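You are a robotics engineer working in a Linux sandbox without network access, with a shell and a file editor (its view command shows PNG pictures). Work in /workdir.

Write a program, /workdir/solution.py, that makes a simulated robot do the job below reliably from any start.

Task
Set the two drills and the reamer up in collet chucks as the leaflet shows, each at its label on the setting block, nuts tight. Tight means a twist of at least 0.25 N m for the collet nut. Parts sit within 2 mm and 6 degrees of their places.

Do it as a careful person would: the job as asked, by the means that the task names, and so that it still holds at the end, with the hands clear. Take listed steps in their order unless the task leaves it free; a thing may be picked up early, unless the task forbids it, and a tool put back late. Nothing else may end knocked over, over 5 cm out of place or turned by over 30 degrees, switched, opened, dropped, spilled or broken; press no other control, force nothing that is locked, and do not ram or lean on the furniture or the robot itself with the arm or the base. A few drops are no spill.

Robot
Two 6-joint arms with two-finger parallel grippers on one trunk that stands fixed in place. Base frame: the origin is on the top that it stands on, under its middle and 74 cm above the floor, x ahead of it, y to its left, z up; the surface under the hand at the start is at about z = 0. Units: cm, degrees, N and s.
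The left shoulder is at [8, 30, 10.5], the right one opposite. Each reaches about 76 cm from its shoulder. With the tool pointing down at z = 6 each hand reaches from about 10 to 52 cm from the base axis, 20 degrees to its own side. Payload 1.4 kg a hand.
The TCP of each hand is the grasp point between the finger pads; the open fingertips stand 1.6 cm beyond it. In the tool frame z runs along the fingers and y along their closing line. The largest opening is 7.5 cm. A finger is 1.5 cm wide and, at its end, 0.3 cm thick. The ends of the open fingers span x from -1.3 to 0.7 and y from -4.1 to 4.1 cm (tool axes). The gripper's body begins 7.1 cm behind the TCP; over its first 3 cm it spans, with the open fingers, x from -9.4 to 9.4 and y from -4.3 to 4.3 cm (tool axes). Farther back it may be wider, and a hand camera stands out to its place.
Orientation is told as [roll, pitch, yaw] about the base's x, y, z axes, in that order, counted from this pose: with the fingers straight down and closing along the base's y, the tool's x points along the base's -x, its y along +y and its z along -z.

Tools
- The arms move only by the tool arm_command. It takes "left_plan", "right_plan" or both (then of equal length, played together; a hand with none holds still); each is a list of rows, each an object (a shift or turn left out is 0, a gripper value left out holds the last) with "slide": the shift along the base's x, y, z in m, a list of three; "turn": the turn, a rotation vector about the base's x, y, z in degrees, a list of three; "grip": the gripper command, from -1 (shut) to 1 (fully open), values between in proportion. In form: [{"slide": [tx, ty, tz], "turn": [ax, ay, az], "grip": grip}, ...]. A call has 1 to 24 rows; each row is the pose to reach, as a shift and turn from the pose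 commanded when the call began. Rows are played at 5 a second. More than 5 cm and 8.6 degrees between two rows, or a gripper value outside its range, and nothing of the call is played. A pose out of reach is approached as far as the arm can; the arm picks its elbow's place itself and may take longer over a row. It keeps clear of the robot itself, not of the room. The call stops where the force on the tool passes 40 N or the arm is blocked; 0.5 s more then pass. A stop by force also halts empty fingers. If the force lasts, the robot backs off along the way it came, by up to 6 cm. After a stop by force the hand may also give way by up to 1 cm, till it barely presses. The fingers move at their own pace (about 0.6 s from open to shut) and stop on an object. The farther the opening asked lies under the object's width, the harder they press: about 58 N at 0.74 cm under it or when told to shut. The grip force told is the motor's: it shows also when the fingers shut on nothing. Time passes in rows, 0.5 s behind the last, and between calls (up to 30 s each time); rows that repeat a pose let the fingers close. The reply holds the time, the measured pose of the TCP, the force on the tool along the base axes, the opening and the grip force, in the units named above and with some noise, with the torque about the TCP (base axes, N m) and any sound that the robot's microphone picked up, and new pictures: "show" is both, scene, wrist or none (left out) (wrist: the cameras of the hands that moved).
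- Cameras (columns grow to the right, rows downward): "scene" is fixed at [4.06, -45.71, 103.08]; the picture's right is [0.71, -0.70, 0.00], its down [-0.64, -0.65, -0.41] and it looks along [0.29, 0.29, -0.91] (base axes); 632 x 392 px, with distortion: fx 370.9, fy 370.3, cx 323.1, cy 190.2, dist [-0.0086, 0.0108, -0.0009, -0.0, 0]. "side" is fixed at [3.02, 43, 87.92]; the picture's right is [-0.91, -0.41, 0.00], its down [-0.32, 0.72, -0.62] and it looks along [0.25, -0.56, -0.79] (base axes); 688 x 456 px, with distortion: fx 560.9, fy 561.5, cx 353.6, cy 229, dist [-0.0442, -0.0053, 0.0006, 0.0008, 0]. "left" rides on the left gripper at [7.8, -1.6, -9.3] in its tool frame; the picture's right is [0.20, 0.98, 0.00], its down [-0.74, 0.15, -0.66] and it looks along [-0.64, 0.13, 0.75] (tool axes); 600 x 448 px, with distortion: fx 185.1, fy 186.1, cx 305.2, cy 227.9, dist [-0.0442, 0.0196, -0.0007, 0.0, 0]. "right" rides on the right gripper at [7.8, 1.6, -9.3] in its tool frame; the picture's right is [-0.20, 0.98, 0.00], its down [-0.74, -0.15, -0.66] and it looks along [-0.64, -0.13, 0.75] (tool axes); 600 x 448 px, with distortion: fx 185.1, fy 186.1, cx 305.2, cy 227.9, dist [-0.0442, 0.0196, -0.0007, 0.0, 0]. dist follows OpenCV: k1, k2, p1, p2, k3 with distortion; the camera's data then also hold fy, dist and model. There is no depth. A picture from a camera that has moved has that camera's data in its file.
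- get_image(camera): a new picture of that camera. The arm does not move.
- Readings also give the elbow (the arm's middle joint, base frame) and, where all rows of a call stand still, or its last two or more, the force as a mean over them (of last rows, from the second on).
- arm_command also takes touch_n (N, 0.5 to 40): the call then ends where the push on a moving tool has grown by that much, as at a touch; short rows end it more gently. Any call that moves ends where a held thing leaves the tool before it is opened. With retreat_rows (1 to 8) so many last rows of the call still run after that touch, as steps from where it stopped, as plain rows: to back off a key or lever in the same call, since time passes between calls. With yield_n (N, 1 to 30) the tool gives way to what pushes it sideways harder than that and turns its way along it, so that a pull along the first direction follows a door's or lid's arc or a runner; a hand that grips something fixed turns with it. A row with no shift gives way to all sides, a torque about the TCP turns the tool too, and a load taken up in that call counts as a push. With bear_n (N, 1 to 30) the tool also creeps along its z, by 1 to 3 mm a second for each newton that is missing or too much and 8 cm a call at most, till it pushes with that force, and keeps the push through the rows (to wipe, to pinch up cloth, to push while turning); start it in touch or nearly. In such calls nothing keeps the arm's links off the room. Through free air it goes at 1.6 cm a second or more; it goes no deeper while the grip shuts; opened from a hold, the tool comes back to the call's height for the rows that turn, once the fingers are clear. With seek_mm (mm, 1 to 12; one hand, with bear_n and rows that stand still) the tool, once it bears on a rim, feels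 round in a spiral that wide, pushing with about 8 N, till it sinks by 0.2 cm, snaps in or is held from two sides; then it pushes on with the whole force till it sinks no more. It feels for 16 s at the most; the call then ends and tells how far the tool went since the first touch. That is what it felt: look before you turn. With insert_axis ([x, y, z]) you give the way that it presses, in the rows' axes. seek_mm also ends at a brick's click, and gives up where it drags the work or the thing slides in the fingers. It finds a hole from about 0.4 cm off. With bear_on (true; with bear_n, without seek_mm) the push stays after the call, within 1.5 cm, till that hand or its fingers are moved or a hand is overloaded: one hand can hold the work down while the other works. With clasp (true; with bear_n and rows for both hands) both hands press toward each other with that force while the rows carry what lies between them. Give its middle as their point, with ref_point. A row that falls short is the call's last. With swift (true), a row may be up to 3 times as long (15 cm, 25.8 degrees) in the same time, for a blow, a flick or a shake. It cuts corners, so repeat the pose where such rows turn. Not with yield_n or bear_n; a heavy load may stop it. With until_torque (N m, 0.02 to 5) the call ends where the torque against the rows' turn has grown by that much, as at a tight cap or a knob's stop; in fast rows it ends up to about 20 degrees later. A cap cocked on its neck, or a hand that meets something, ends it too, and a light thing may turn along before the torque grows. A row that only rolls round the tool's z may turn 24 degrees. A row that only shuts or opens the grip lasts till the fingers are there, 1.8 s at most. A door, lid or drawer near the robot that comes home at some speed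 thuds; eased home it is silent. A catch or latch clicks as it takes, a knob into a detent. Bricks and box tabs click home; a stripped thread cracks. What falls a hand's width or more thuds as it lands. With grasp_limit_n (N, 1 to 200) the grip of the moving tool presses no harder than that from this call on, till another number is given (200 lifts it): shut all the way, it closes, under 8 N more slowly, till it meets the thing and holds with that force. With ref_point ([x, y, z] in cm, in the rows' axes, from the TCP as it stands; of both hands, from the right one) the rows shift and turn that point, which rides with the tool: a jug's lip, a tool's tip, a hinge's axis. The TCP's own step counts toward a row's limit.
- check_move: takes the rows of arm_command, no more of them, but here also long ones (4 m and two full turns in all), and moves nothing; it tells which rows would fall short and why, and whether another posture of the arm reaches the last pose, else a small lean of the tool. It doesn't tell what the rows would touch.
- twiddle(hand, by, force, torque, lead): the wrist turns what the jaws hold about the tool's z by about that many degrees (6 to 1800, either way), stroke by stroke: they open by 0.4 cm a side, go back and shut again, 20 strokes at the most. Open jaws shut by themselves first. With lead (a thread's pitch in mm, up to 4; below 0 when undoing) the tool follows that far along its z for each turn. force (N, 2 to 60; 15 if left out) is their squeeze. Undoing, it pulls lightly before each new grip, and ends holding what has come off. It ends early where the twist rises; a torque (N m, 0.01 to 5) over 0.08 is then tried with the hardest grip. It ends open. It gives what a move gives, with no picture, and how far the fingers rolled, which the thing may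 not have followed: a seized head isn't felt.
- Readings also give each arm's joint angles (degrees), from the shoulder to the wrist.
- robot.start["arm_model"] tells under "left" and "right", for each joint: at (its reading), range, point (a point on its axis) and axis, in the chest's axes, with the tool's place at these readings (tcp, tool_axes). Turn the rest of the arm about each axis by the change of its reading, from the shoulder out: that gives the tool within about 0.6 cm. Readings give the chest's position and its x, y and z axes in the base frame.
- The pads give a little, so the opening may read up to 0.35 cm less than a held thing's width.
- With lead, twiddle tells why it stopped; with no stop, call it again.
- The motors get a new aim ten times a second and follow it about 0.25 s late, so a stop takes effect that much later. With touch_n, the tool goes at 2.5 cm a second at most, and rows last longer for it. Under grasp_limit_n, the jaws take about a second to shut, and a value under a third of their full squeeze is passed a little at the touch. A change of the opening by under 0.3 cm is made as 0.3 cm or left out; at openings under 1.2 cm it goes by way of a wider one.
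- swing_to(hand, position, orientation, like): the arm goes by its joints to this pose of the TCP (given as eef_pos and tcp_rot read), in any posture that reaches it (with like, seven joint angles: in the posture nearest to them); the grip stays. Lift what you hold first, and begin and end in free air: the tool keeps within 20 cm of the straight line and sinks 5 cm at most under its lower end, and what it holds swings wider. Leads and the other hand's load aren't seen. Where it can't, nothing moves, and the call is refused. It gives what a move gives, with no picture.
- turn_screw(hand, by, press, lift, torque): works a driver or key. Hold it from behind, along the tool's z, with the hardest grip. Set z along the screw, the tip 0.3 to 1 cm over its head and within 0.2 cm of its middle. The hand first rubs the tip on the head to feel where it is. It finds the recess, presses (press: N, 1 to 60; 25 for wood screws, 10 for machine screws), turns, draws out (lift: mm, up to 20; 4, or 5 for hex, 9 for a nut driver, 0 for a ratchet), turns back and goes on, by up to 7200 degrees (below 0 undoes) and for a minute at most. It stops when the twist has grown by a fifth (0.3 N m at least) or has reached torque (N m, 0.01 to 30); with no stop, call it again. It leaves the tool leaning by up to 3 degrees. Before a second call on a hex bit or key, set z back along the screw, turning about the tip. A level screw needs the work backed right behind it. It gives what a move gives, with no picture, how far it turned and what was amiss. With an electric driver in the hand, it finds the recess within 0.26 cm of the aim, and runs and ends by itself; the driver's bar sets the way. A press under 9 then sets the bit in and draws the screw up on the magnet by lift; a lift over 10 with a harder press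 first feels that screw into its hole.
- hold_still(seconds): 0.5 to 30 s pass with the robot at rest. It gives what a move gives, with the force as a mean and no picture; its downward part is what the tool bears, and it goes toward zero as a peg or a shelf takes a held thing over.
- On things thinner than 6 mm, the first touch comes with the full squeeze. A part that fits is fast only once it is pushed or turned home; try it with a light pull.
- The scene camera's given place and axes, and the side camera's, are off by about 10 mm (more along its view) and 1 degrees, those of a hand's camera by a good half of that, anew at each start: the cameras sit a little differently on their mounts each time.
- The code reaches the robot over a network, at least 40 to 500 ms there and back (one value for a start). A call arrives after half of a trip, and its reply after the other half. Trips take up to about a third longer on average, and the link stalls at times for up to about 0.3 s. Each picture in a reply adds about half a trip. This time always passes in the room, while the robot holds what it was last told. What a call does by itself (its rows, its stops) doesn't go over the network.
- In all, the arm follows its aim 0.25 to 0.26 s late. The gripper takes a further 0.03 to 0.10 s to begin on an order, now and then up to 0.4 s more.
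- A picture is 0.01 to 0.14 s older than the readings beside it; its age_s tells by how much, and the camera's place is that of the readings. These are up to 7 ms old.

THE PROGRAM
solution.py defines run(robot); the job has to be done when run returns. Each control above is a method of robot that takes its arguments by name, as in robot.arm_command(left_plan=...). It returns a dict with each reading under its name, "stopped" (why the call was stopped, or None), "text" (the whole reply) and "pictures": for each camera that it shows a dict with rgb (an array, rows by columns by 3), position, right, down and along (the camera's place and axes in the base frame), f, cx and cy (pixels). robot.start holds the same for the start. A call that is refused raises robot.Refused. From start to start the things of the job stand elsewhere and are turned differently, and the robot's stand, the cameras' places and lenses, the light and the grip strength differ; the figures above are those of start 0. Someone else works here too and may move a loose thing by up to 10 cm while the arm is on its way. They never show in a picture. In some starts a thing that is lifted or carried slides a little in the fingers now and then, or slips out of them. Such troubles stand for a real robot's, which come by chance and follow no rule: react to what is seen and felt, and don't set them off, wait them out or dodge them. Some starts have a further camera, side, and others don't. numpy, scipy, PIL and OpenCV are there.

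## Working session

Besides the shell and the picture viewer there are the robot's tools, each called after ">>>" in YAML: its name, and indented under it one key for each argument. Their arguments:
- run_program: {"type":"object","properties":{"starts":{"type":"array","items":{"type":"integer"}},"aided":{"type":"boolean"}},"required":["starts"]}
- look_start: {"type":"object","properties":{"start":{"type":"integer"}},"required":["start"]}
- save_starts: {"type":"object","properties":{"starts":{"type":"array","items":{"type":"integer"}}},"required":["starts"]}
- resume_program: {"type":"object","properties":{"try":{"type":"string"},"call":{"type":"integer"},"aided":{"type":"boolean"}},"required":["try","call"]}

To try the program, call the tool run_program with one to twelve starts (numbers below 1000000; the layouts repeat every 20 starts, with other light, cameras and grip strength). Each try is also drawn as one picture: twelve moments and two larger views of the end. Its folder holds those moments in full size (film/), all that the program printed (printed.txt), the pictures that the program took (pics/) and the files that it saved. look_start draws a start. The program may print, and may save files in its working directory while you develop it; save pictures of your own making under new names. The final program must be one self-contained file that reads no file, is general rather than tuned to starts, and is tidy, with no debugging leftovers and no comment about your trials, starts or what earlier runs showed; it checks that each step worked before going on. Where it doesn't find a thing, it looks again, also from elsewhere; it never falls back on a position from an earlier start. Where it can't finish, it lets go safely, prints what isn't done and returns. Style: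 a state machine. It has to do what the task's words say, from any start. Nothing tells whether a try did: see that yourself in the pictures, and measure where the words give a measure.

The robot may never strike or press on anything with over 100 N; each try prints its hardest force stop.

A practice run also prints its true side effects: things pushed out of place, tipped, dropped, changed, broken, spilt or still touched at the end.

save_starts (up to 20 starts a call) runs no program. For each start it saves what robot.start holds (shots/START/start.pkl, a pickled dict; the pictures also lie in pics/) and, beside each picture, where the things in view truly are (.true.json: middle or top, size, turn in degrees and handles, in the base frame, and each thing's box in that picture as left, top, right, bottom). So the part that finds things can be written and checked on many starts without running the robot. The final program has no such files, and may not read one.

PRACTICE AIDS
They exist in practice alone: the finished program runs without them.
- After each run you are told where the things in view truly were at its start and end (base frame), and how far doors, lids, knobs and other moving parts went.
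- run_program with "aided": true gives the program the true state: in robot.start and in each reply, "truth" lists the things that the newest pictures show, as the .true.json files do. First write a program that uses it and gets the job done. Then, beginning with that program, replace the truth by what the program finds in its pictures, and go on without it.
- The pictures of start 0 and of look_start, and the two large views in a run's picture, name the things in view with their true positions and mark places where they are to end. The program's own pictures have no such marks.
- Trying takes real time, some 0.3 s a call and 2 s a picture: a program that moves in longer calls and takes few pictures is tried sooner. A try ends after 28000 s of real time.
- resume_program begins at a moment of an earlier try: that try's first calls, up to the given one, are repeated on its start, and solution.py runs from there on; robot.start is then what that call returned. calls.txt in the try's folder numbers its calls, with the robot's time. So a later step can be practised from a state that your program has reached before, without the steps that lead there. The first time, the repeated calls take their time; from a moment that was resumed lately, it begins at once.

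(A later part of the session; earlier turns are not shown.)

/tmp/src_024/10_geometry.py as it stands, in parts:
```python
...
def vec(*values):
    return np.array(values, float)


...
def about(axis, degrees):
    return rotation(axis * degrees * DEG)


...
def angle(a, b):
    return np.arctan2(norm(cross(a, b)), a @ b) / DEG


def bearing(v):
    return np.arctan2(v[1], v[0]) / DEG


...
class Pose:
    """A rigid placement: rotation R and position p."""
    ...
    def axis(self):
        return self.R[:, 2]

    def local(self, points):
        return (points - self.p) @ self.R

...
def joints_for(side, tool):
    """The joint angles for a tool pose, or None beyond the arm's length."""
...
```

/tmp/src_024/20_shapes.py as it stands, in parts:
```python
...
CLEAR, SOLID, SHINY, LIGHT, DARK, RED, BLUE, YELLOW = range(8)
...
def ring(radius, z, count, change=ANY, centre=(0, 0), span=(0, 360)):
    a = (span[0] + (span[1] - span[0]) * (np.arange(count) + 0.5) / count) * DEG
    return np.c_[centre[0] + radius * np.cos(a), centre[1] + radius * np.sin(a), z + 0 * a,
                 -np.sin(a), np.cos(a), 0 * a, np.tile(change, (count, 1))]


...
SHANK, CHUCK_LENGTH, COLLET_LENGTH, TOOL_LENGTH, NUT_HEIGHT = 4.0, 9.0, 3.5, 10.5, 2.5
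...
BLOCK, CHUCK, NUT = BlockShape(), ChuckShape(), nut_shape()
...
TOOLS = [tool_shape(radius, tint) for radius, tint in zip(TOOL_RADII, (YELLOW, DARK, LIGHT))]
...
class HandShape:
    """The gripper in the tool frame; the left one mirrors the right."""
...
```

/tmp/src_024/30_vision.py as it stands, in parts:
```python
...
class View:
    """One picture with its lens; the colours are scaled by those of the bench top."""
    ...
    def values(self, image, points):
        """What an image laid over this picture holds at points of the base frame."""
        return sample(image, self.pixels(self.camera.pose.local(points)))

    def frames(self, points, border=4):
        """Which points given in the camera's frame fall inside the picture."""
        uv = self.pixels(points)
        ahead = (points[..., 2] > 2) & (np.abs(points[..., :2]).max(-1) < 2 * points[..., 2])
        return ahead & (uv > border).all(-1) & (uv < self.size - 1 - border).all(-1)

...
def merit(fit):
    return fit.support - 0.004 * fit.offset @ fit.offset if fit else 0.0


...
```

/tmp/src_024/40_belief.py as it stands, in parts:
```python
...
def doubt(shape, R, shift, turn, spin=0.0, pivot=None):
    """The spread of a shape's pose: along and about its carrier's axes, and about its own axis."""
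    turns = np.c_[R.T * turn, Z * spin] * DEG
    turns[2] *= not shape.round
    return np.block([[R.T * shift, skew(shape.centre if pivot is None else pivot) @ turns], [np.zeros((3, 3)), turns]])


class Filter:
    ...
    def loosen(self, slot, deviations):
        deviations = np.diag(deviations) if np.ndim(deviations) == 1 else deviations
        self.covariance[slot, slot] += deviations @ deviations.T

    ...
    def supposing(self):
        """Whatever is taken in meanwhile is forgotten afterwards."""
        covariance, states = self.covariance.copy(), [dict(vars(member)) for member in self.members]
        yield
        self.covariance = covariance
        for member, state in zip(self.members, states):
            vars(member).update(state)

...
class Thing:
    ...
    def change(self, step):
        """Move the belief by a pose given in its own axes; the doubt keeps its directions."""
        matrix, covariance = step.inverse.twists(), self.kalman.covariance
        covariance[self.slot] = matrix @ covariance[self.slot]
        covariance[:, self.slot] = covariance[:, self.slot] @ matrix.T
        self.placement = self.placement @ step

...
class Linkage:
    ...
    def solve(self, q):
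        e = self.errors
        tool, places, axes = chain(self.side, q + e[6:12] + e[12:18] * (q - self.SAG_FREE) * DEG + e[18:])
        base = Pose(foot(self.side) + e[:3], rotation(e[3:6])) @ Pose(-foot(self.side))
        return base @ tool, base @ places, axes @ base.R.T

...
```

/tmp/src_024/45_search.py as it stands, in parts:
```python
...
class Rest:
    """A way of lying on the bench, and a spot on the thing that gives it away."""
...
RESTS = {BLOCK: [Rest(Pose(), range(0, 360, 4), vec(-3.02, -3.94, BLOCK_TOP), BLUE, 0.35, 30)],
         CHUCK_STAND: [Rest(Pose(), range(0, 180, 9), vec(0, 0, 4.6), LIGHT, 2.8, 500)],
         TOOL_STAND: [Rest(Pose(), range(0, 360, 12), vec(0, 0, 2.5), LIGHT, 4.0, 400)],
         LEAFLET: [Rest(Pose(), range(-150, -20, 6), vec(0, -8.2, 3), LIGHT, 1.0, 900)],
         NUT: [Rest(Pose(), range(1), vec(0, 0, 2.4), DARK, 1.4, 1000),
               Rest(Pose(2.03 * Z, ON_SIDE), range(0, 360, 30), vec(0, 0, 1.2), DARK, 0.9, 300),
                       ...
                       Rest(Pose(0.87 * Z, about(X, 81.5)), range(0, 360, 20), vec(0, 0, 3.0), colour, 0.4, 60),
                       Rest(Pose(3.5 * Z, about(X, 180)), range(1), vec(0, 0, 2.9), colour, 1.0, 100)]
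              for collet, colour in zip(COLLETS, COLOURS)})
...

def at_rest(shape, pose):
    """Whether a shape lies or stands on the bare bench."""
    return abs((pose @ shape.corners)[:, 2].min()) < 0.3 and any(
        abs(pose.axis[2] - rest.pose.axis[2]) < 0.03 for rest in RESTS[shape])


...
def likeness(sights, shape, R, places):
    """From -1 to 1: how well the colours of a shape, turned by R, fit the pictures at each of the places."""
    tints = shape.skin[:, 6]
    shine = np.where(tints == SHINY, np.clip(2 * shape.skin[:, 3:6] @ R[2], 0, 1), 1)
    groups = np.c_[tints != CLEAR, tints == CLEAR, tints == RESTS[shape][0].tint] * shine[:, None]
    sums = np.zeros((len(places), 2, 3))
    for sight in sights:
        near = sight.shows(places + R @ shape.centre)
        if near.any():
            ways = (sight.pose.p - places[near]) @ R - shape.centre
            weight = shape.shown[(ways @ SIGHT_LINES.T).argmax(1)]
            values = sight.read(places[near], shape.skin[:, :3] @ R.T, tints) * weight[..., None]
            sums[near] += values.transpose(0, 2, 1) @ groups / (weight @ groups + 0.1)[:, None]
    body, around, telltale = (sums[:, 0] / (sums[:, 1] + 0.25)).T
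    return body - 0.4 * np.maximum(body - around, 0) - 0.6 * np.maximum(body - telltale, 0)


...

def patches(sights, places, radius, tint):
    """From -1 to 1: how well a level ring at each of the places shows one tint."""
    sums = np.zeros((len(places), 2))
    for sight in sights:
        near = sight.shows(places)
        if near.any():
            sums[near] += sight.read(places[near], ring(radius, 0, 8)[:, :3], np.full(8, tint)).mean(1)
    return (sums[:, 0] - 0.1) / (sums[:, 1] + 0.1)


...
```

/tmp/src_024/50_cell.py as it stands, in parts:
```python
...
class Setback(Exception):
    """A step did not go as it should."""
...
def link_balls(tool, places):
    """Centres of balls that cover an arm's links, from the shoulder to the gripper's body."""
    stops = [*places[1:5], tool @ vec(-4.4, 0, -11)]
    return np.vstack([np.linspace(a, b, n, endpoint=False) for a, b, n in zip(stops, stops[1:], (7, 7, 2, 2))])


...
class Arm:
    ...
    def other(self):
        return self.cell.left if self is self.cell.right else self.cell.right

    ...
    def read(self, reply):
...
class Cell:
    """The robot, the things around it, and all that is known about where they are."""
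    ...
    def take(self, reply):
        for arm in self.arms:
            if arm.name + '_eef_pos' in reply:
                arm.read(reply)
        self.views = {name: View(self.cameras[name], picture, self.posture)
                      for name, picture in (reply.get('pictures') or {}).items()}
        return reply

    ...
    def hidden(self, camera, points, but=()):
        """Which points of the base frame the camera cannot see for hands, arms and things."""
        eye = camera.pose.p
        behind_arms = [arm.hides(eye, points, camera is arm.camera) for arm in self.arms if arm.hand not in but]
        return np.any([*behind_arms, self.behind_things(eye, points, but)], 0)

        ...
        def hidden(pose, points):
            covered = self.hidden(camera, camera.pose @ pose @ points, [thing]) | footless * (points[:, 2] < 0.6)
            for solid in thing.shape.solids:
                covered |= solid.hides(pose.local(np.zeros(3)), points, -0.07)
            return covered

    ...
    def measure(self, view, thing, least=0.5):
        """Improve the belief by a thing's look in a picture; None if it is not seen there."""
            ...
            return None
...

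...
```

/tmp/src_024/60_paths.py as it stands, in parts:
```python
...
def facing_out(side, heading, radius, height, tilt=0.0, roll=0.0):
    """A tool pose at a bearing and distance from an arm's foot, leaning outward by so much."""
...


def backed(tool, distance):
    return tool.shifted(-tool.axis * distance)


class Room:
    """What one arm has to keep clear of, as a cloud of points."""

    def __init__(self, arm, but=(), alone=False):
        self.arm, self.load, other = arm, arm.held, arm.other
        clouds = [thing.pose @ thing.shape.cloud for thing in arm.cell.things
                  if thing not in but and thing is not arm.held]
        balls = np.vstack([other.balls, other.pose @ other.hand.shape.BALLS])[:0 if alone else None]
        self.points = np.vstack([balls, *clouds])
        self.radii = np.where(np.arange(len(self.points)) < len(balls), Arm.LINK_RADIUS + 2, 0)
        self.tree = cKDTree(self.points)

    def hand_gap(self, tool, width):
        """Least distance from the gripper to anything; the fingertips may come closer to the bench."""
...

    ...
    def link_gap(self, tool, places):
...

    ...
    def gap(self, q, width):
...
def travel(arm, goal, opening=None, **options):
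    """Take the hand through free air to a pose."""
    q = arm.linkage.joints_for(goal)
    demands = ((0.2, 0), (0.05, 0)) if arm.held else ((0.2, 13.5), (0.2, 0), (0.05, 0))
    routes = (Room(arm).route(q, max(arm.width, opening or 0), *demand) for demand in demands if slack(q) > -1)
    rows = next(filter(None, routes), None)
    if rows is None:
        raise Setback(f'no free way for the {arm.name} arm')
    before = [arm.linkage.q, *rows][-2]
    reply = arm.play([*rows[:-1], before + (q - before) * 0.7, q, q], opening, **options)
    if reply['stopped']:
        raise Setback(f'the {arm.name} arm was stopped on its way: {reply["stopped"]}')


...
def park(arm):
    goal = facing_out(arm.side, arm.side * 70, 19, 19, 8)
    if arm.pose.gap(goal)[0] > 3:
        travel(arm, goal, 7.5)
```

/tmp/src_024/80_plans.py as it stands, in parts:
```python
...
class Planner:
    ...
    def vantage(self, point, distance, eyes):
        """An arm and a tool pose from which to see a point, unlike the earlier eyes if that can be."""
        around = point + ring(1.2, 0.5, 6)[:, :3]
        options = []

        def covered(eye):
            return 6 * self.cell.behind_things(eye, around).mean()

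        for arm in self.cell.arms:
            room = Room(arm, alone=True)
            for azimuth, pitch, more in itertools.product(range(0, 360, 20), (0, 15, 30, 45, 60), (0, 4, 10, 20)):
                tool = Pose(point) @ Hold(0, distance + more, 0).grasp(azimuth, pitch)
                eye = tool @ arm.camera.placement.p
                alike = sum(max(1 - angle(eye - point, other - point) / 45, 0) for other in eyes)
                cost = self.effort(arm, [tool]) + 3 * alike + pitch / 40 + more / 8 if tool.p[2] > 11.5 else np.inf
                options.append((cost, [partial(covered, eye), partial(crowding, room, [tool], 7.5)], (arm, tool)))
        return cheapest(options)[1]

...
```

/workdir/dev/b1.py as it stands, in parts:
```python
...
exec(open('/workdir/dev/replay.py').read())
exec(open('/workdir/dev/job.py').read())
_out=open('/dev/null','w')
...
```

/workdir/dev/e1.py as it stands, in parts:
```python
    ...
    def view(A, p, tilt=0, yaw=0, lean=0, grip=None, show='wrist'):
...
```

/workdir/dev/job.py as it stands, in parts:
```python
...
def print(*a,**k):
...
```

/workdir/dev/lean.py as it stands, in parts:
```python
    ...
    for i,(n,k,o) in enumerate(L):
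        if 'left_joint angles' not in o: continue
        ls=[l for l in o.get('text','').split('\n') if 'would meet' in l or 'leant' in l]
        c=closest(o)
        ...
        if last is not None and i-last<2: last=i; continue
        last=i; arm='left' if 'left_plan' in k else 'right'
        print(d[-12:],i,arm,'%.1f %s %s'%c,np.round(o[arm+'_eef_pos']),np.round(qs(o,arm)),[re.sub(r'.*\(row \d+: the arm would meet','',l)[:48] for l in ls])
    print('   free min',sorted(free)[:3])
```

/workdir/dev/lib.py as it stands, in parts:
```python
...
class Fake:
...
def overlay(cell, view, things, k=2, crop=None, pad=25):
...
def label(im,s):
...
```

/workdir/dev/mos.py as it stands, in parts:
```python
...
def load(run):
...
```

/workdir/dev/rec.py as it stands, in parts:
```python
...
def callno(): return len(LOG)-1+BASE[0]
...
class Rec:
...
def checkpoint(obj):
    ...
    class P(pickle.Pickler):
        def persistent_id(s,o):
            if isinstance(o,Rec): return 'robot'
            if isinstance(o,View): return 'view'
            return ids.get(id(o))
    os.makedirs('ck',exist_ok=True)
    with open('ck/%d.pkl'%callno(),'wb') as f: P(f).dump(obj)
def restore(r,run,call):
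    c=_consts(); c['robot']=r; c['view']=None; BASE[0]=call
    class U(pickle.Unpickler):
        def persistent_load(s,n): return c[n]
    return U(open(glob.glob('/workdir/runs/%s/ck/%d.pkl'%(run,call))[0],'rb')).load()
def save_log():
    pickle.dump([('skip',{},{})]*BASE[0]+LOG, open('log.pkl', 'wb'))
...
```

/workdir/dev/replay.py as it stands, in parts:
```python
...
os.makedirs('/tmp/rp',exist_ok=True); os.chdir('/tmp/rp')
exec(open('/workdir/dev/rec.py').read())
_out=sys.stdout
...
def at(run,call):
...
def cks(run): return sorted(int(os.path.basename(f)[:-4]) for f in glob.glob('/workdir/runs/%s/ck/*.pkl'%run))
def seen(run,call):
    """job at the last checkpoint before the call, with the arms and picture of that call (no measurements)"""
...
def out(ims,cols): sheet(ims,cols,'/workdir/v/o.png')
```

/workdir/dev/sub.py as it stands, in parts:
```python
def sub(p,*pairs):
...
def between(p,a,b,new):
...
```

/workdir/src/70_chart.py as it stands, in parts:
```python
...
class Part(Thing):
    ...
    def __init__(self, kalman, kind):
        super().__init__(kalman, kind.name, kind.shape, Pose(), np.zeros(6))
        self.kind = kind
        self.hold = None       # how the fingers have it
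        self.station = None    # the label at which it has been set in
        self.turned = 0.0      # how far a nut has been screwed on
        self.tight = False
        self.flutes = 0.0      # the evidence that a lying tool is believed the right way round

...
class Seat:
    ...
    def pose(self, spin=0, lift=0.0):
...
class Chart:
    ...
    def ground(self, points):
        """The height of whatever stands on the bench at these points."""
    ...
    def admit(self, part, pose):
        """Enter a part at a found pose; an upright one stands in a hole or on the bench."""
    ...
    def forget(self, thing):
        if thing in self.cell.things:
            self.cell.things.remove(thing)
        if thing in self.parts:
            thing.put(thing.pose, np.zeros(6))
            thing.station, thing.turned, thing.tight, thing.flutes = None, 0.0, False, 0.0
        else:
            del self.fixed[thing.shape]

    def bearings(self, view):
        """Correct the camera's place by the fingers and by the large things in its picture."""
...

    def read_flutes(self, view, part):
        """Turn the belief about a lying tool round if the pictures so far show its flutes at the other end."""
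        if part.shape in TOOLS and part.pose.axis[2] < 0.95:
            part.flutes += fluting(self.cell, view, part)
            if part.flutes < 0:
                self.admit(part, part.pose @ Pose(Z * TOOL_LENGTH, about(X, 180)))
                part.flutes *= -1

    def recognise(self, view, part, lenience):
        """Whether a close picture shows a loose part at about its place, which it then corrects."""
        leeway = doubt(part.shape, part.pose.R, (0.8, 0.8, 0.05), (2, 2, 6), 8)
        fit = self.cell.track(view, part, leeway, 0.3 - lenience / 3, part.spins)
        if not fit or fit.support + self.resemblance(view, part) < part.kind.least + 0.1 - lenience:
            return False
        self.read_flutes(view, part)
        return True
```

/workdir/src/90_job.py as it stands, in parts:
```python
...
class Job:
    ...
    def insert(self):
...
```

```bash
cd /workdir; cat > dev/lean2.py <<'E'
__name__='x'
exec(open('/workdir/dev/lean.py').read())
for d in sorted(glob.glob('/workdir/runs/02[0-5]*')):
    try: L=load(d[14:])
    except Exception as e: continue
    if 'pictures' not in L[0][2]: continue
    cell=None; last=None
    for i,(n,k,o) in enumerate(L):
        if 'left_joint angles' not in o: continue
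        ls=[l for l in o.get('text','').split('\n') if 'would meet' in l or 'leant' in l]
        if not ls: continue
        if last is not None and i-last<3: last=i; continue
        last=i
        cell=cell or Cell(Fake(L[0][2])); cell.take(dict(o,pictures=None))
        arm=cell.left if 'left_plan' in k else cell.right
        tool,pl,_=arm.linkage.solve(arm.linkage.q); A,B=Room(arm),Room(arm,alone=True)
        print(d[-12:],i,arm.name,'j1 %.0f'%arm.linkage.q[0],'hand %.1f link %.1f | alone hand %.1f link %.1f'%(A.hand_gap(tool,arm.width),A.link_gap(tool,pl),B.hand_gap(tool,arm.width),B.link_gap(tool,pl)),[re.sub(r'.*\(row \d+: the arm would meet','',l)[:48 if 'leant' in l else 16] for l in ls])
E
python3 dev/lean2.py | cut -c1-170
```

```text
020_start107 42 right j1 116 hand -0.2 link 5.3 | alone hand -0.2 link 5.3 [" the robot's bod"]
021_start110 273 right j1 78 hand -3.0 link 3.3 | alone hand 2.2 link 9.7 [' the other arm; ']
021_start111 149 right j1 58 hand 1.8 link 10.3 | alone hand 1.8 link 10.3 [" the robot's bod"]
021_start112 20 left j1 78 hand -3.2 link 4.6 | alone hand 5.0 link 11.7 ['the right upper arm leant on something, up to 5 ']
021_start112 33 right j1 78 hand -2.7 link 3.9 | alone hand 4.4 link 11.6 [' the other arm; ']
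021_start123 247 right j1 83 hand -0.4 link 4.3 | alone hand -0.4 link 4.3 [" the robot's bod"]
022_start111 147 left j1 84 hand -0.5 link 1.2 | alone hand 4.3 link 8.1 [' the other arm; ']
022_start111 212 right j1 89 hand -1.4 link 3.8 | alone hand 1.6 link 8.1 [' the other arm; ']
022_start111 219 left j1 77 hand -2.9 link 4.3 | alone hand 4.3 link 11.8 [' the other arm; ']
022_start111 347 right j1 98 hand -0.1 link 7.2 | alone hand -0.1 link 7.2 [" the robot's bod"]
022_start112 20 left j1 77 hand -2.4 link 4.8 | alone hand 4.7 link 12.0 [' the other arm; ', 'the right upper arm leant on something, up to 8 ']
022_start112 346 left j1 76 hand -2.3 link 4.9 | alone hand 5.0 link 12.3 [' the other arm; ', 'the right upper arm leant on something, up to 7 ']
022_start112 386 left j1 83 hand 5.0 link 5.0 | alone hand 5.0 link 9.8 [' the other arm; ', 'the left forearm leant on something, up to 13 N']
022_start112 400 left j1 81 hand 2.4 link 4.3 | alone hand 5.0 link 10.1 [' the other arm; ', 'the left forearm leant on something, up to 19 N']
022_start112 435 right j1 81 hand -2.3 link 4.8 | alone hand 5.0 link 11.3 [' the other arm; ']
022_start112 441 right j1 78 hand -1.8 link 5.2 | alone hand 5.0 link 12.5 [' the other arm; ']
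022_start112 449 right j1 84 hand -1.7 link 2.9 | alone hand 5.0 link 10.1 [' the other arm; ']
022_start112 458 right j1 96 hand -1.4 link 6.3 | alone hand 2.6 link 6.3 [' the other arm; ']
022_start123 170 left j1 77 hand -2.7 link 4.2 | alone hand 4.7 link 11.8 [' the other arm; ', 'the right upper arm leant on something, up to 4 ']
022_start123 421 left j1 82 hand -1.7 link 3.6 | alone hand 5.0 link 10.1 [' the other arm; ', 'the left forearm leant on something, up to 6 N']
023_start123 252 right j1 82 hand -0.5 link 4.7 | alone hand -0.5 link 4.7 [" the robot's bod"]
025_start144 701 left j1 83 hand -0.6 link 1.2 | alone hand 4.5 link 8.4 [' the other arm; ']
025_start144 784 right j1 80 hand -2.9 link 2.4 | alone hand 5.0 link 10.2 [' the other arm; ']
025_start144 808 right j1 77 hand -2.3 link 4.3 | alone hand 5.0 link 12.2 [' the other arm; ']
025_start144 977 right j1 80 hand -2.8 link 1.5 | alone hand 4.4 link 9.3 [' the other arm; ']
025_start144 1022 right j1 80 hand -2.7 link 2.7 | alone hand 5.0 link 10.5 [' the other arm; ']
025_start144 1035 right j1 76 hand -2.0 link 4.8 | alone hand 5.0 link 12.7 [' the other arm; ']
025_start144 1042 right j1 77 hand -1.8 link 5.4 | alone hand 5.0 link 13.1 [' the other arm; ']
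025_start144 1052 right j1 80 hand -2.3 link 4.0 | alone hand 5.0 link 12.1 [' the other arm; ']
025_start144 1139 left j1 83 hand -0.9 link 1.4 | alone hand 2.5 link 8.9 [' the other arm; ']
025_start149 342 left j1 83 hand 0.3 link 0.2 | alone hand 5.0 link 9.0 [' the other arm; ', 'the left forearm leant on something, up to 5 N']
025_start149 366 left j1 83 hand -0.1 link 0.0 | alone hand 5.0 link 7.9 [' the other arm; ']
025_start149 433 left j1 84 hand -2.0 link -1.5 | alone hand 3.4 link 7.1 [' the other arm; ']
025_start150 12 right j1 84 hand -0.7 link 4.4 | alone hand 3.8 link 10.0 [' the other arm; ', 'the right forearm leant on something, up to 5 N']
025_start150 361 right j1 78 hand -2.9 link 3.4 | alone hand 2.2 link 9.8 [' the other arm; ']
025_start150 367 right j1 84 hand -1.0 link 3.3 | alone hand 2.9 link 8.2 [" the robot's bod"]
025_start150 552 left j1 97 hand -2.5 link 4.4 | alone hand 1.8 link 4.4 [' the other arm; ']
025_start150 558 left j1 103 hand -0.9 link 3.0 | alone hand -0.9 link 3.0 [" the robot's bod"]
025_start150 709 left j1 99 hand -2.5 link 4.3 | alone hand 1.3 link 4.3 [' the other arm; ']
025_start150 795 left j1 89 hand -2.3 link 4.5 | alone hand 3.7 link 7.5 [' the other arm; ']
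025_start150 807 right j1 84 hand -2.7 link 4.0 | alone hand 4.1 link 10.2 [' the other arm; ', 'the right forearm leant on something, up to 12 N']
```

```bash
cd /workdir; cat dev/sub.py; sed -n 1,160p src/40_belief.py; grep -n "alone" src/*.py | cut -c1-150
```

```text
def sub(p,*pairs):
    p='/workdir/src/'+p if not p.startswith('/') else p
    s=open(p).read()
    for a,b in pairs:
        assert a in s,(p,a)
        s=s.replace(a,b)
    open(p,'w').write(s)
def between(p,a,b,new):
    p='/workdir/src/'+p if not p.startswith('/') else p
    s=open(p).read(); i=s.index(a); j=s.index(b,i+1) if b else len(s)
    open(p,'w').write(s[:i]+new+s[j:])
# ---------------------------------------------------------------- what is believed about the cell

def spread_of(shift, turn):
    """Standard deviations of a pose: cm and degrees, one number or three each."""
    return np.r_[np.broadcast_to(shift, 3), np.broadcast_to(turn, 3) * DEG]


def doubt(shape, R, shift, turn, spin=0.0, pivot=None):
    """The spread of a shape's pose: along and about its carrier's axes, and about its own axis."""
    turns = np.c_[R.T * turn, Z * spin] * DEG
    turns[2] *= not shape.round
    return np.block([[R.T * shift, skew(shape.centre if pivot is None else pivot) @ turns], [np.zeros((3, 3)), turns]])


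class Filter:
    """One Kalman filter over the errors of the arms, the cameras and every thing's pose."""

    def __init__(self):
        self.covariance = np.zeros((0, 0))
        self.members = []

    def enrol(self, member, deviations):
        start = len(self.covariance)
        member.slot = slice(start, start + len(deviations))
        self.covariance = np.pad(self.covariance, (0, len(deviations)))
        self.members.append(member)
        self.reset(member.slot, deviations)

    def reset(self, slot, deviations, kept=0.0):
        self.covariance[slot] *= kept
        self.covariance[:, slot] *= kept
        self.loosen(slot, np.asarray(deviations) * np.sqrt(1 - kept * kept))

    def loosen(self, slot, deviations):
        deviations = np.diag(deviations) if np.ndim(deviations) == 1 else deviations
        self.covariance[slot, slot] += deviations @ deviations.T

    @contextmanager
    def supposing(self):
        """Whatever is taken in meanwhile is forgotten afterwards."""
        covariance, states = self.covariance.copy(), [dict(vars(member)) for member in self.members]
        yield
        self.covariance = covariance
        for member, state in zip(self.members, states):
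            vars(member).update(state)

    def blank(self):
        return np.zeros((6, len(self.covariance)))

    def spread(self, jacobian):
        return np.linalg.cholesky(jacobian @ self.covariance @ jacobian.T + np.diag([1e-6] * 3 + [1e-8] * 3))

    def absorb(self, jacobian, spread, fit):
        gain = np.linalg.solve(spread, jacobian @ self.covariance).T
        self.covariance -= gain @ (np.eye(6) - np.linalg.inv(np.eye(6) + fit.information)) @ gain.T
        self.correct(gain @ fit.offset)

    def observe(self, row, surprise, deviation):
        """Take in one measured number, which depends on the errors as the row tells."""
        gain = self.covariance @ row / (row @ self.covariance @ row + deviation ** 2)
        self.covariance -= np.outer(gain, row @ self.covariance)
        self.correct(gain * surprise)

    def correct(self, correction):
        for member in self.members:
            member.correct(correction[member.slot])


class Thing:
    """A rigid thing, placed in the base frame or carried by an arm."""

    def __init__(self, kalman, name, shape, placement, deviations, carrier=None):
        self.kalman, self.name, self.shape = kalman, name, shape
        self.placement, self.carrier = placement, carrier
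        kalman.enrol(self, deviations)

    @property
    def pose(self):
        return self.carrier.pose @ self.placement if self.carrier else self.placement

    @property
    def centre(self):
        return self.pose @ self.shape.centre

    def put(self, placement, deviations, carrier=None):
        self.placement, self.carrier = placement, carrier
        self.kalman.reset(self.slot, deviations)

    def change(self, step):
        """Move the belief by a pose given in its own axes; the doubt keeps its directions."""
        matrix, covariance = step.inverse.twists(), self.kalman.covariance
        covariance[self.slot] = matrix @ covariance[self.slot]
        covariance[:, self.slot] = covariance[:, self.slot] @ matrix.T
        self.placement = self.placement @ step

    def correct(self, twist):
        self.placement = self.placement.nudged(twist)

    def jacobian(self):
        matrix = self.carrier.jacobian() if self.carrier else self.kalman.blank()
        matrix[:, self.slot] = self.pose.twists()
        return matrix


class Camera(Thing):
    def __init__(self, kalman, name, placement, deviations, carrier=None):
        super().__init__(kalman, name, None, placement, deviations, carrier)
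        self.bench = None


class Linkage:
    """Where a hand truly is, given its joint readings: a shifted foot, offsets, sag and play."""
    SAG = vec(0, 0.3, 0, -0.35, -0.3, -0.08)
    SAG_FREE = vec(0, 0, 100, 70, 90, 0)
    PLAY = vec(0.13, 0.1, 0.1, 0.14, 0.14, 0.16)

    def __init__(self, kalman, side):
        self.kalman, self.side = kalman, side
        self.errors = np.r_[np.zeros(12), self.SAG, np.zeros(6)]
        self.q = self.pose = None
        kalman.enrol(self, np.r_[spread_of((0.7, 0.5, 0.25), (0.4, 0.7, 0.3)),
                                 0.7, 0.7, 0.7, 1.6, 1.6, 1.6, np.full(6, 0.15), self.PLAY])

    def solve(self, q):
        e = self.errors
        tool, places, axes = chain(self.side, q + e[6:12] + e[12:18] * (q - self.SAG_FREE) * DEG + e[18:])
        base = Pose(foot(self.side) + e[:3], rotation(e[3:6])) @ Pose(-foot(self.side))
        return base @ tool, base @ places, axes @ base.R.T

    def move_to(self, q, play=None):
        if self.q is not None and np.abs(q - self.q).max() > 0.05:
            kept = 0.8 * np.exp(-np.abs(q - self.q).max() / 20)
            self.kalman.reset(slice(self.slot.stop - 6, self.slot.stop), self.PLAY, kept)
            play = self.errors[18:] * kept if play is None else play
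        if play is not None:
            self.errors = np.r_[self.errors[:18], play]
        self.q = q
        self.correct(0)

    def correct(self, step):
        self.errors = self.errors + step
        self.pose, self.places, self.axes = self.solve(self.q)

    def jacobian(self):
        joints = np.vstack([np.cross(self.places, self.axes).T, self.axes.T]) * DEG
        matrix = self.kalman.blank()
        matrix[:, self.slot] = np.hstack([Pose(foot(self.side)).twists(), joints,
                                          joints * (self.q - self.SAG_FREE) * DEG, joints])
        return matrix

    def joints_for(self, tool):
        """The joint readings at which the hand truly has this pose, or None."""
        e = self.errors
        base = Pose(foot(self.side) + e[:3], rotation(e[3:6])) @ Pose(-foot(self.side))
        q = joints_for(self.side, base.inverse @ tool)
        if q is None:
            return None
        return q - e[6:12] - e[12:18] * (q - e[6:12] - self.SAG_FREE) * DEG - e[18:]


src/60_paths.py:16:    def __init__(self, arm, but=(), alone=False):
src/60_paths.py:20:        balls = np.vstack([other.balls, other.pose @ other.hand.shape.BALLS])[:0 if alone else None]
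src/60_paths.py:116:    room, goal = Room(arm, alone=True), arm.pose
src/80_plans.py:122:            room = Room(arm, [part], alone=True)
src/80_plans.py:143:        return Room(arm, [part, *self.chart.stack(seat.station)], alone=True)
src/80_plans.py:164:        free = np.minimum(Room(self.cell.right, [part], alone=True).tree.query(spots + 2 * Z)[0], 11)
src/80_plans.py:242:            room = Room(arm, self.chart.stack(nut.station), alone=True)
src/80_plans.py:265:            room = Room(arm, alone=True)
src/90_job.py:412:            if arm.pose.p[2] < 14 or Room(arm, alone=True).gap(arm.linkage.q, arm.width) < 1:
src/90_job.py:429:        if self.setbacks_in_hand < 5 and Room(move.arm, alone=True).gap(move.arm.linkage.q, move.arm.width) < 0.5:
```

```bash
cd /workdir; rm -rf /tmp/src_025; cp -r src /tmp/src_025; python3 - <<'E'
exec(open('dev/sub.py').read())
sub('/workdir/dev/rec.py',
("            if isinstance(o,View): return 'view'\n",""),
("def restore(r,run,call):\n","""_vinit=View.__init__; _LOGS={}; _SRC=[None]
def _vnew(s,camera,picture,posture):
    _vinit(s,camera,picture,posture); s._at=(None,callno(),camera.name,View.BENCH/(View.BENCH if camera.bench is None else camera.bench))
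def _vload(s,name):
    if name not in('image','blurs') or '_at' not in vars(s): raise AttributeError(name)
    run,call,cam,scale=s._at
    if run not in _LOGS:
        import sys; sys.path.insert(0,'/workdir/dev'); import mos; _LOGS[run]=mos.load(run)
    s.image=(_LOGS[run][call][2]['pictures'][cam]['rgb']*scale).astype(np.float32); s.blurs={0:s.image}
    return vars(s)[name]
def _vset(s,state):
    vars(s).update(state); s._at=(s._at[0] or _SRC[0],*s._at[1:])
View.__init__=_vnew; View.__getattr__=_vload; View.__setstate__=_vset
View.__getstate__=lambda s:{k:v for k,v in vars(s).items() if k not in('image','blurs')}
def restore(r,run,call):
    _SRC[0]=run
"""))
sub('60_paths.py',
('''    """What one arm has to keep clear of, as a cloud of points."""

    def __init__(self, arm, but=(), alone=False):
        self.arm, self.load, other = arm, arm.held, arm.other
''','''    """What one arm has to keep clear of, as a cloud of points. Working alone, it has the other arm parked."""

    def __init__(self, arm, but=(), alone=False):
        self.arm, self.load, other = arm, arm.held, arm.other
        tool, places, _ = other.linkage.solve(joints_for(other.side, parking(other)) if alone else other.linkage.q)
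'''),
("np.vstack([other.balls, other.pose @ other.hand.shape.BALLS])[:0 if alone else None]","np.vstack([link_balls(tool, places), tool @ HandShape.BALLS])"),
('''def backed(tool, distance):''','''def parking(arm):
    return facing_out(arm.side, arm.side * 70, 19, 19, 8)


def backed(tool, distance):'''),
('''    goal = facing_out(arm.side, arm.side * 70, 19, 19, 8)
    if arm.pose.gap(goal)[0] > 3:
        travel(arm, goal, 7.5)''','''    if arm.pose.gap(parking(arm))[0] > 3:
        travel(arm, parking(arm), 7.5)'''),
('''    if reply['stopped']:
        raise Setback(f'the {arm.name} arm was stopped on its way: {reply["stopped"]}')''',
'''    if reply['stopped'] or arm.pose.gap(goal)[0] > 3:
        raise Setback(f'the {arm.name} arm was held up on its way')'''))
sub('80_plans.py',("partial(crowding, room, [tool], 7.5)], (arm, tool)))","partial(crowding, room, [tool], 7.5, 1.2)], (arm, tool)))"))
sub('45_search.py',
("Rest(Pose(3.5 * Z, about(X, 180)), range(1), vec(0, 0, 2.9), colour, 1.0, 100)]","Rest(Pose(3.5 * Z, about(X, 180)), range(1), vec(0, 0, 0), LIGHT, 0.7, 100)]"),
('''def at_rest(shape, pose):
    """Whether a shape lies or stands on the bare bench."""
    return abs((pose @ shape.corners)[:, 2].min()) < 0.3 and any(
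        abs(pose.axis[2] - rest.pose.axis[2]) < 0.03 for rest in RESTS[shape])
''','''def nearest_rest(shape, R):
    return min(RESTS[shape], key=lambda rest: abs(rest.pose.axis[2] - R[2, 2]))


def at_rest(shape, pose, ground=0.0):
    """Whether a shape lies or stands on level ground."""
    lowest = (pose @ shape.corners)[:, 2].min()
    return abs(lowest - ground) < 0.3 and abs(pose.axis[2] - nearest_rest(shape, pose.R).pose.axis[2]) < 0.03
'''),
("tints == RESTS[shape][0].tint]","tints == nearest_rest(shape, R).tint]"))
E
python3 - <<'E'
exec(open('/workdir/dev/replay.py').read())
for c in (311,323,342):
    job=seen('025_start144',c); v=job.cell.views['right']; p=job.move.part
    job.chart.bearings(v)
    print(job.chart.recognise(v,p,0))
E
```

```text
True
True
True
```

```bash
cd /workdir; grep -h "track . nut" runs/02[0-5]*/notes.txt >/dev/null; for d in runs/019* runs/02[0-5]*; do awk -v d=$(basename $d) '/track . nut/{for(i=1;i<=NF;i++) if($i=="tilt"){t=$(i+1);break}; if(t>40&&t<140) printf "%s:%s ", d, substr($1,2,length($1)-2)}' $d/notes.txt; done; echo
```

```text
025_start149:337 025_start149:338 025_start149:341 025_start149:435 025_start149:435 025_start149:436 025_start149:439 025_start149:443 025_start149:444 025_start149:447 025_start149:623 025_start149:626 025_start149:628 025_start149:629 025_start149:632 025_start149:851 025_start149:854 025_start149:856 025_start149:857 025_start149:860 025_start149:914 025_start149:915 025_start149:918 025_start149:920 025_start149:923 025_start149:925 025_start149:926 025_start149:929 025_start150:394 025_start150:397 025_start150:399 025_start150:400 025_start150:403 
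```

```bash
cd /workdir; cat > dev/nf.py <<'E'
exec(open('/workdir/dev/replay.py').read())
FLIP=Pose(Z*NUT_HEIGHT,about(X,180)); ims=[]
for r,cs in (('025_start149',(337,338,341,435,439,443,444,623,626,628,629,851,854,856,857,914,918,920,923,925,926)),('025_start150',(394,397,399,400))):
  for c in cs:
    job=seen(r,c); m=job.move; v=job.cell.views.get(m.arm.name); p=m.part
    if v is None: continue
    job.chart.bearings(v)
    res=[]
    if m.arm.width<4.3 and not m.arm.held:
        j2,_=at(r,min(k for k in cks(r) if k>=c)); job=j2; m=job.move; p=m.part; v=job.cell.views.get(m.arm.name)
        if v is None: continue
    for step in (Pose(),FLIP):
        with job.cell.kalman.supposing():
            job.cell.kalman.loosen(p.slot,doubt(p.shape,p.pose.R,(0.8,0.8,0.3),(4,4,6),8)); p.change(step)
            f=job.cell.measure(v,p,0.1); res.append(merit(f))
            if step is not FLIP:
                im0=v.image; v.image=(np.clip(im0,0,400)/255)**0.7*210; im=overlay(job.cell,v,[p],k=200,crop=p,pad=8); v.image=im0
    ims.append(label(im,'%d %.2f %.2f'%(c,*res)))
out(ims,6)
E
python3 dev/nf.py
```

```text
(no output)
```

View /workdir/v/o.png

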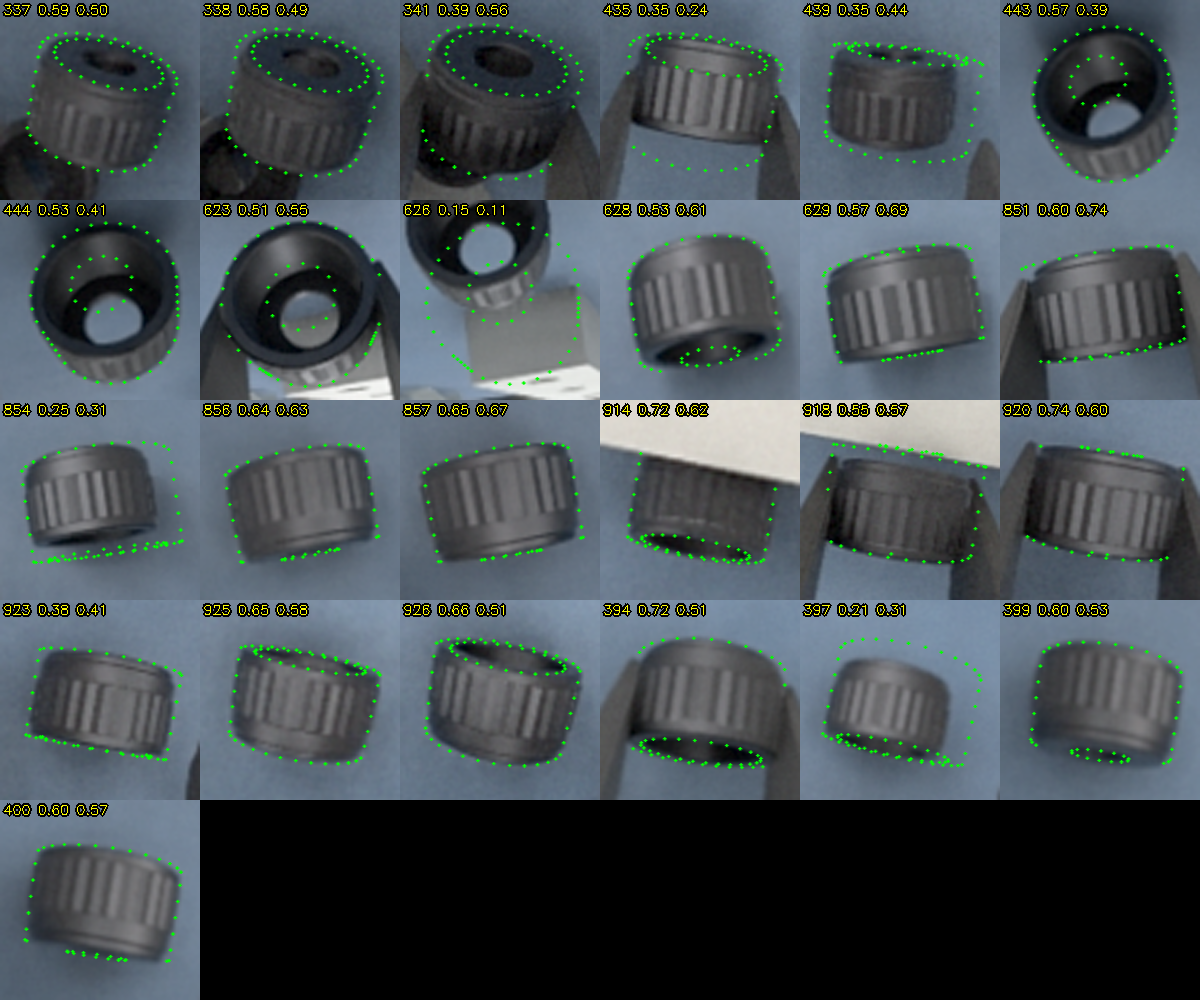

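```bash
cd /workdir; python3 - <<'E'
exec(open('dev/sub.py').read())
sub('45_search.py',
('''def patches(sights''','''def knurling(cell, view, nut):
    """Evidence that a nut's mouth is at the end where it is believed to be: the knurl lies at that end."""
    pose, camera = nut.pose, view.camera
    facing = bearing(pose.local(camera.pose.p))
    points = pose @ np.vstack([ring(2.03, z, 60, span=(facing - 50, facing + 50))[:, :3]
                               for z in (0.35, 0.55, 0.75, 1.75, 1.95, 2.15)])
    seen = (view.frames(camera.pose.local(points)) & ~cell.hidden(camera, points, [nut])).reshape(6, -1).all(0)
    if seen.sum() < 30 or not 35 < angle(pose.axis, camera.pose.p - nut.centre) < 145:
        return 0.0
    bands = np.log(view.values(view.image, points).sum(-1) + 30).reshape(2, 3, -1).mean(1)
    low, high = np.abs(bands - cv2.GaussianBlur(bands, (15, 1), 3))[:, seen].mean(1) + 0.004
    return np.log(low / high)


def patches(sights'''))
s=open('dev/nf.py').read()
s=s.replace("res.append(merit(f))","res.append(knurling(job.cell,v,p))").replace("out(ims,6)","""out(ims,7)
import re,glob
for d in sorted(glob.glob('/workdir/runs/024*'))[:4]+['/workdir/runs/025_start150']:
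    r=d[14:]; res=[]
    for c in sorted({int(m) for m in re.findall(r'\\[(\\d+)\\]   resemblance nut',open(d+'/notes.txt').read())})[:12]:
        job=seen(r,c); m=job.move; v=job.cell.views.get(m.arm.name); p=m.part; job.chart.bearings(v); job.chart.recognise(v,p,0); res.append(round(knurling(job.cell,v,p),2))
    print(r,np.array(res))
""")
open('dev/nf.py','w').write(s)
E
python3 dev/nf.py
```

```text
024_start102 [0.7  0.58 0.74 0.65 0.44 0.66]
024_start108 [0.76 0.62 0.49 0.63 0.02 0.24]
024_start114 [0.79 0.33 0.31 0.43 0.14 0.29]
024_start116 [0.96 0.89 0.96 1.06 0.95 0.52 0.4  0.25]
025_start150 [0.64 0.32 0.35 0.48 0.65 0.41 0.08 0.4  0.4  0.53 0.38 0.55]
```

View /workdir/v/o.png

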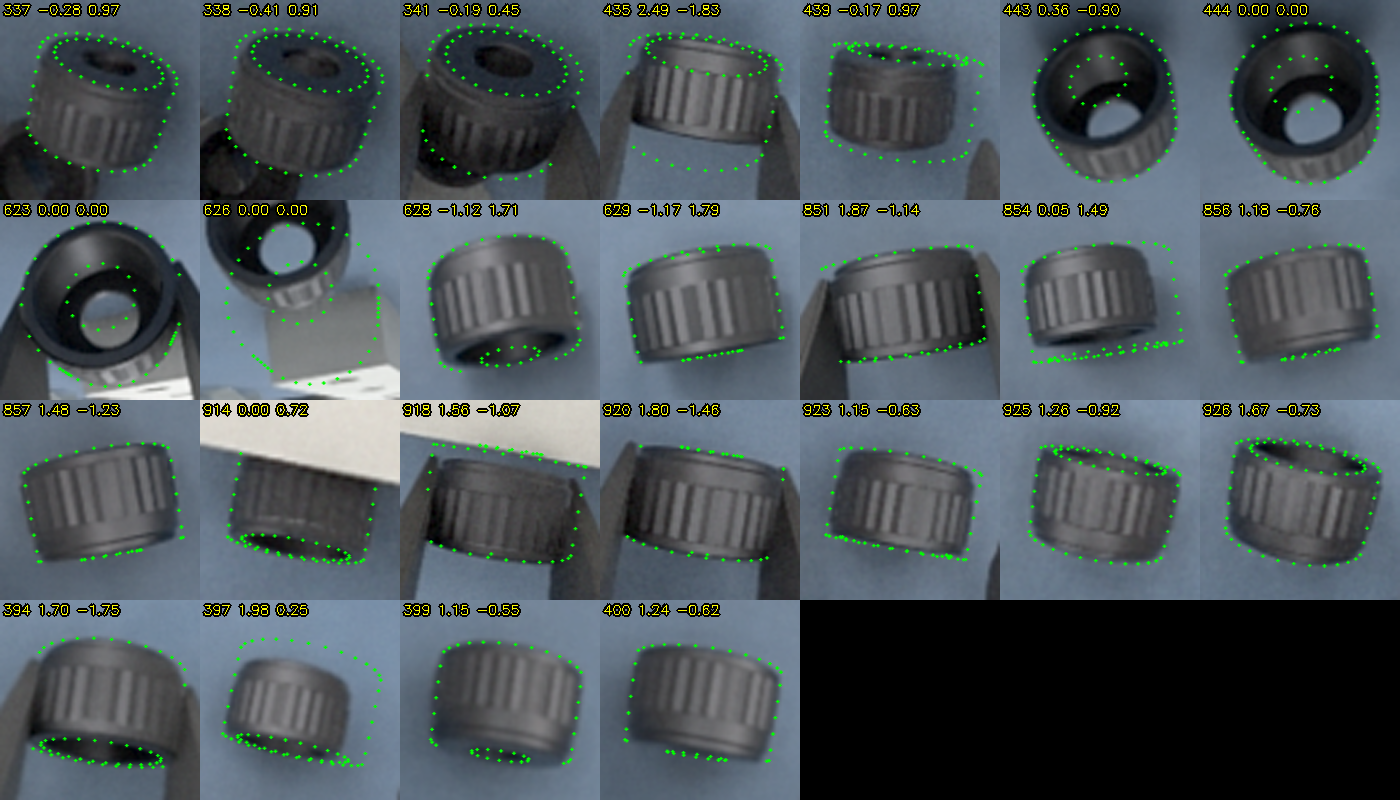

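```bash
cd /workdir; python3 - <<'E'
exec(open('dev/sub.py').read())
between('70_chart.py','    def read_flutes','    def recognise','''    def read_ends(self, view, part):
        """Turn the belief about a nut or a lying tool round if the pictures so far show it the other way."""
        if part.shape is NUT or part.shape in TOOLS and part.pose.axis[2] < 0.95:
            part.right_way += (knurling if part.shape is NUT else fluting)(self.cell, view, part)
            if part.right_way < -0.2:
                self.admit(part, part.pose @ Pose(2 * part.shape.centre, about(X, 180)))
                part.right_way *= -1

''')
sub('70_chart.py',("self.read_flutes(","self.read_ends("),
("        self.flutes = 0.0      # the evidence that a lying tool is believed the right way round","        self.right_way = 0.0   # the evidence that it is believed the right way round"),
("thing.flutes =","thing.right_way ="))
sub('75_scout.py',("read_flutes","read_ends"))
sub('/workdir/dev/job.py',("part.flutes","part.right_way"))
sub('/workdir/dev/rec.py',("    return U(open(glob.glob('/workdir/runs/%s/ck/%d.pkl'%(run,call))[0],'rb')).load()\n",
"""    job=U(open(glob.glob('/workdir/runs/%s/ck/%d.pkl'%(run,call))[0],'rb')).load()
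    for p in job.chart.parts: vars(p).setdefault('right_way',vars(p).get('flutes',0.0))
    return job
"""))
E
cat dev/p5.py | head -40; grep -n "flutes" dev/*.py | cut -c1-120
```

```text
# random drops: can the planner bring the part home?
exec(open('/workdir/dev/p2.py').read().split("if __name__")[0])
def world(n):
    job=build(n); ch=job.chart
    if LEAFLET not in ch.fixed:
        o=build(10).chart; ch.fixed[LEAFLET]=job.cell.add('leaflet',LEAFLET,ch.block.pose@o.block.pose.inverse@o.fixed[LEAFLET].pose,np.zeros(6))
    job.cell.add('wall',WALL,Pose(ch.fixed[LEAFLET].pose@vec(0,9.65,0),ch.block.pose.R),np.zeros(6)); return job
def drop(job,part,a,b,rng):
    while True:
        at=a+(b-a)*max(rng.uniform(-0.5,1.1),0); place=(at+about(Z,rng.uniform(0,360))@X*rng.exponential(8))*(1,1,0)
        if place[0]<3 or not job.chart.handy(place,90): continue
        opts=[(R,ps) for R,ps in job.scout.resting(part.shape,place)]
        flat=[o for o in opts if at_rest(part.shape,Pose(o[1][0],o[0]))]
        if part.shape is NUT: w=[{1:8,0:0.12,-1:3}[round(o[0][2,2])] for o in flat]
        elif part.shape in COLLETS: w=[{1:3,0:1,-1:5}[round(o[0][2,2])] for o in flat]
        else: w=[1 if abs(o[0][2,2])<.5 else 0 for o in flat]
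        R,ps=flat[rng.choice(len(flat),p=np.array(w)/sum(w))] if rng.random()<0.93 or len(opts)==len(flat) else opts[rng.integers(len(flat),len(opts))]
        pose=Pose(ps[rng.integers(len(ps))],R)
        if part.shape in TOOLS and at_rest(part.shape,pose) and rng.random()<.5: pose=pose.turned(about(Z,180),pose@part.shape.centre)
        pts=pose@part.shape.cloud
        if min(s.distance(t.pose.local(pts)).min() for t in job.cell.things for s in t.shape.solids)>-0.12 and job.chart.handy(pts,99).all(): return pose
def trials(n,seed):
    job=world(n); rng=np.random.default_rng(seed*100+n); ch=job.chart
    while True:
        s=job.choose()
        if s is State.FINISH: return
        if s is State.TIGHTEN: ch.slack_nuts[0].tight=True; continue
        m=job.move; part=m.part; was=part.pose
        if m.seat.station is not None:
            ch.forget(part); pose=drop(job,part,was.p,m.seat.place,rng)
            with job.cell.kalman.supposing():
                part.put(pose,np.zeros(6)); job.cell.things.append(part)
                others=[p for p in ch.loose if p.kind is part.kind and p is not part]
                for p in others: p.kind=None
                yield job,part,pose
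                for p in others: p.kind=part.kind
            part.put(was,np.zeros(6))
        describe(job,m)
def home(job,part):
    out=[]
dev/rec.py:64:    for p in job.chart.parts: vars(p).setdefault('right_way',vars(p).get('flutes',0.0))
```

```bash
cd /workdir; sed -n 40,80p dev/p5.py; cat dev/p2.py
```

```text
    out=[]
    for i in range(4):
        job.move=m=job.planner.transfer(part.kind)
        if not m: return out+['FAIL']
        out.append(describe(job,m))
        if part.station is not None: return out
    return out+['FAIL']
if __name__=='__main__':
  seed=int(sys.argv[1])
  for n in map(int,sys.argv[2:]):
    for i,(job,part,pose) in enumerate(trials(n,seed)):
        if os.environ.get("ONLY") and '%d %d '%(n,i) not in [' '.join(l.split()[:2])+' ' for l in open(os.environ['ONLY']) if 'FAIL' in l]: continue
        t0=time.time(); pts=pose@part.shape.cloud
        near=min((min(s.distance(t.pose.local(pts)).min() for s in t.shape.solids),t.name) for t in job.cell.things if t is not part)
        c=part.centre; out=home(job,part)
        print(n,i,part.name,c,'tilt %.0f'%angle(pose.axis,Z),'near %.1f %s'%near,'%.0fs'%(time.time()-t0),' '.join(out),flush=True)
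exec(open('/workdir/dev/lib.py').read())
W=pickle.load(open('/workdir/dev/worlds.pkl','rb'))
def build(n):
    st=pickle.load(open(f'/workdir/shots/{n}/start.pkl','rb')); job=Job(Fake(st)); ch=job.chart; cell=job.cell
    for name,p,R in W[n]:
        if name in ('block','chuck stand','drill stand','leaflet'): ch.fixed[SHAPES.get(name,BLOCK)]=cell.add(name,SHAPES.get(name,BLOCK),Pose(p,R),np.zeros(6))
        else:
            part=[q for q in ch.parts if q.shape is SHAPES[name] and q not in cell.things][0]; part.put(Pose(p,R),np.zeros(6)); cell.things.append(part)
    return job
def describe(job,m):
    arm=m.arm; a=m.taking(); q=arm.linkage.joints_for(a); pl=job.planner
    m.part.put(m.grasp.inverse,np.zeros(6),arm.linkage); arm.held=m.part; m=pl.destination(m,False)
    b=m.placing(0); q2=arm.linkage.joints_for(b)
    pitch=np.degrees(np.arctan2(-m.grasp.R[2,0],-m.grasp.R[2,2]))
    arm.held=None; m.part.put(m.seat.pose(m.spin),np.zeros(6)); m.part.station=m.seat.station
    if not m.seat.carrier: m.part.put(m.seat.settled,np.zeros(6))
    if m.seat.carrier: m.part.put(m.seat.carrier.pose.inverse@m.part.pose,np.zeros(6),m.seat.carrier)
    return '%s%s %s%.0f(%.0f,%.0f)'%(m.part.name[:2]+('' if m.seat.carrier else '[%.1f%s%s]'%(m.hold.height,'e'*(m.hold.roll>0),'t'*(m.hold.play<1))),('P' if m.seat.carrier else 'R') if m.seat.station is None else m.seat.station,arm.name[0],pitch,slack(q),slack(q2))
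def plan(job,n,until=None):
    out=[]
    for i in range(n):
        try: s=job.choose()
        except Setback as e: out.append('FAIL '+str(e)); break
        if s is State.FINISH: break
        if s is State.TIGHTEN:
            nut=job.chart.slack_nuts[0]; p=job.planner.stroke(nut); out.append('T(%s%d,%d)'%(p[0].name[0],p[1],p[2]-p[3]) if p else 'TFAIL'); nut.tight=True
        else: out.append(describe(job,job.move))
    return out
if __name__=='__main__':
  for n in map(int,sys.argv[1:]):
    job=build(n); t0=time.time(); out=plan(job,int(os.environ.get("N",22)))
    print(n,'%.0fs'%(time.time()-t0),' '.join(out),flush=True)
```

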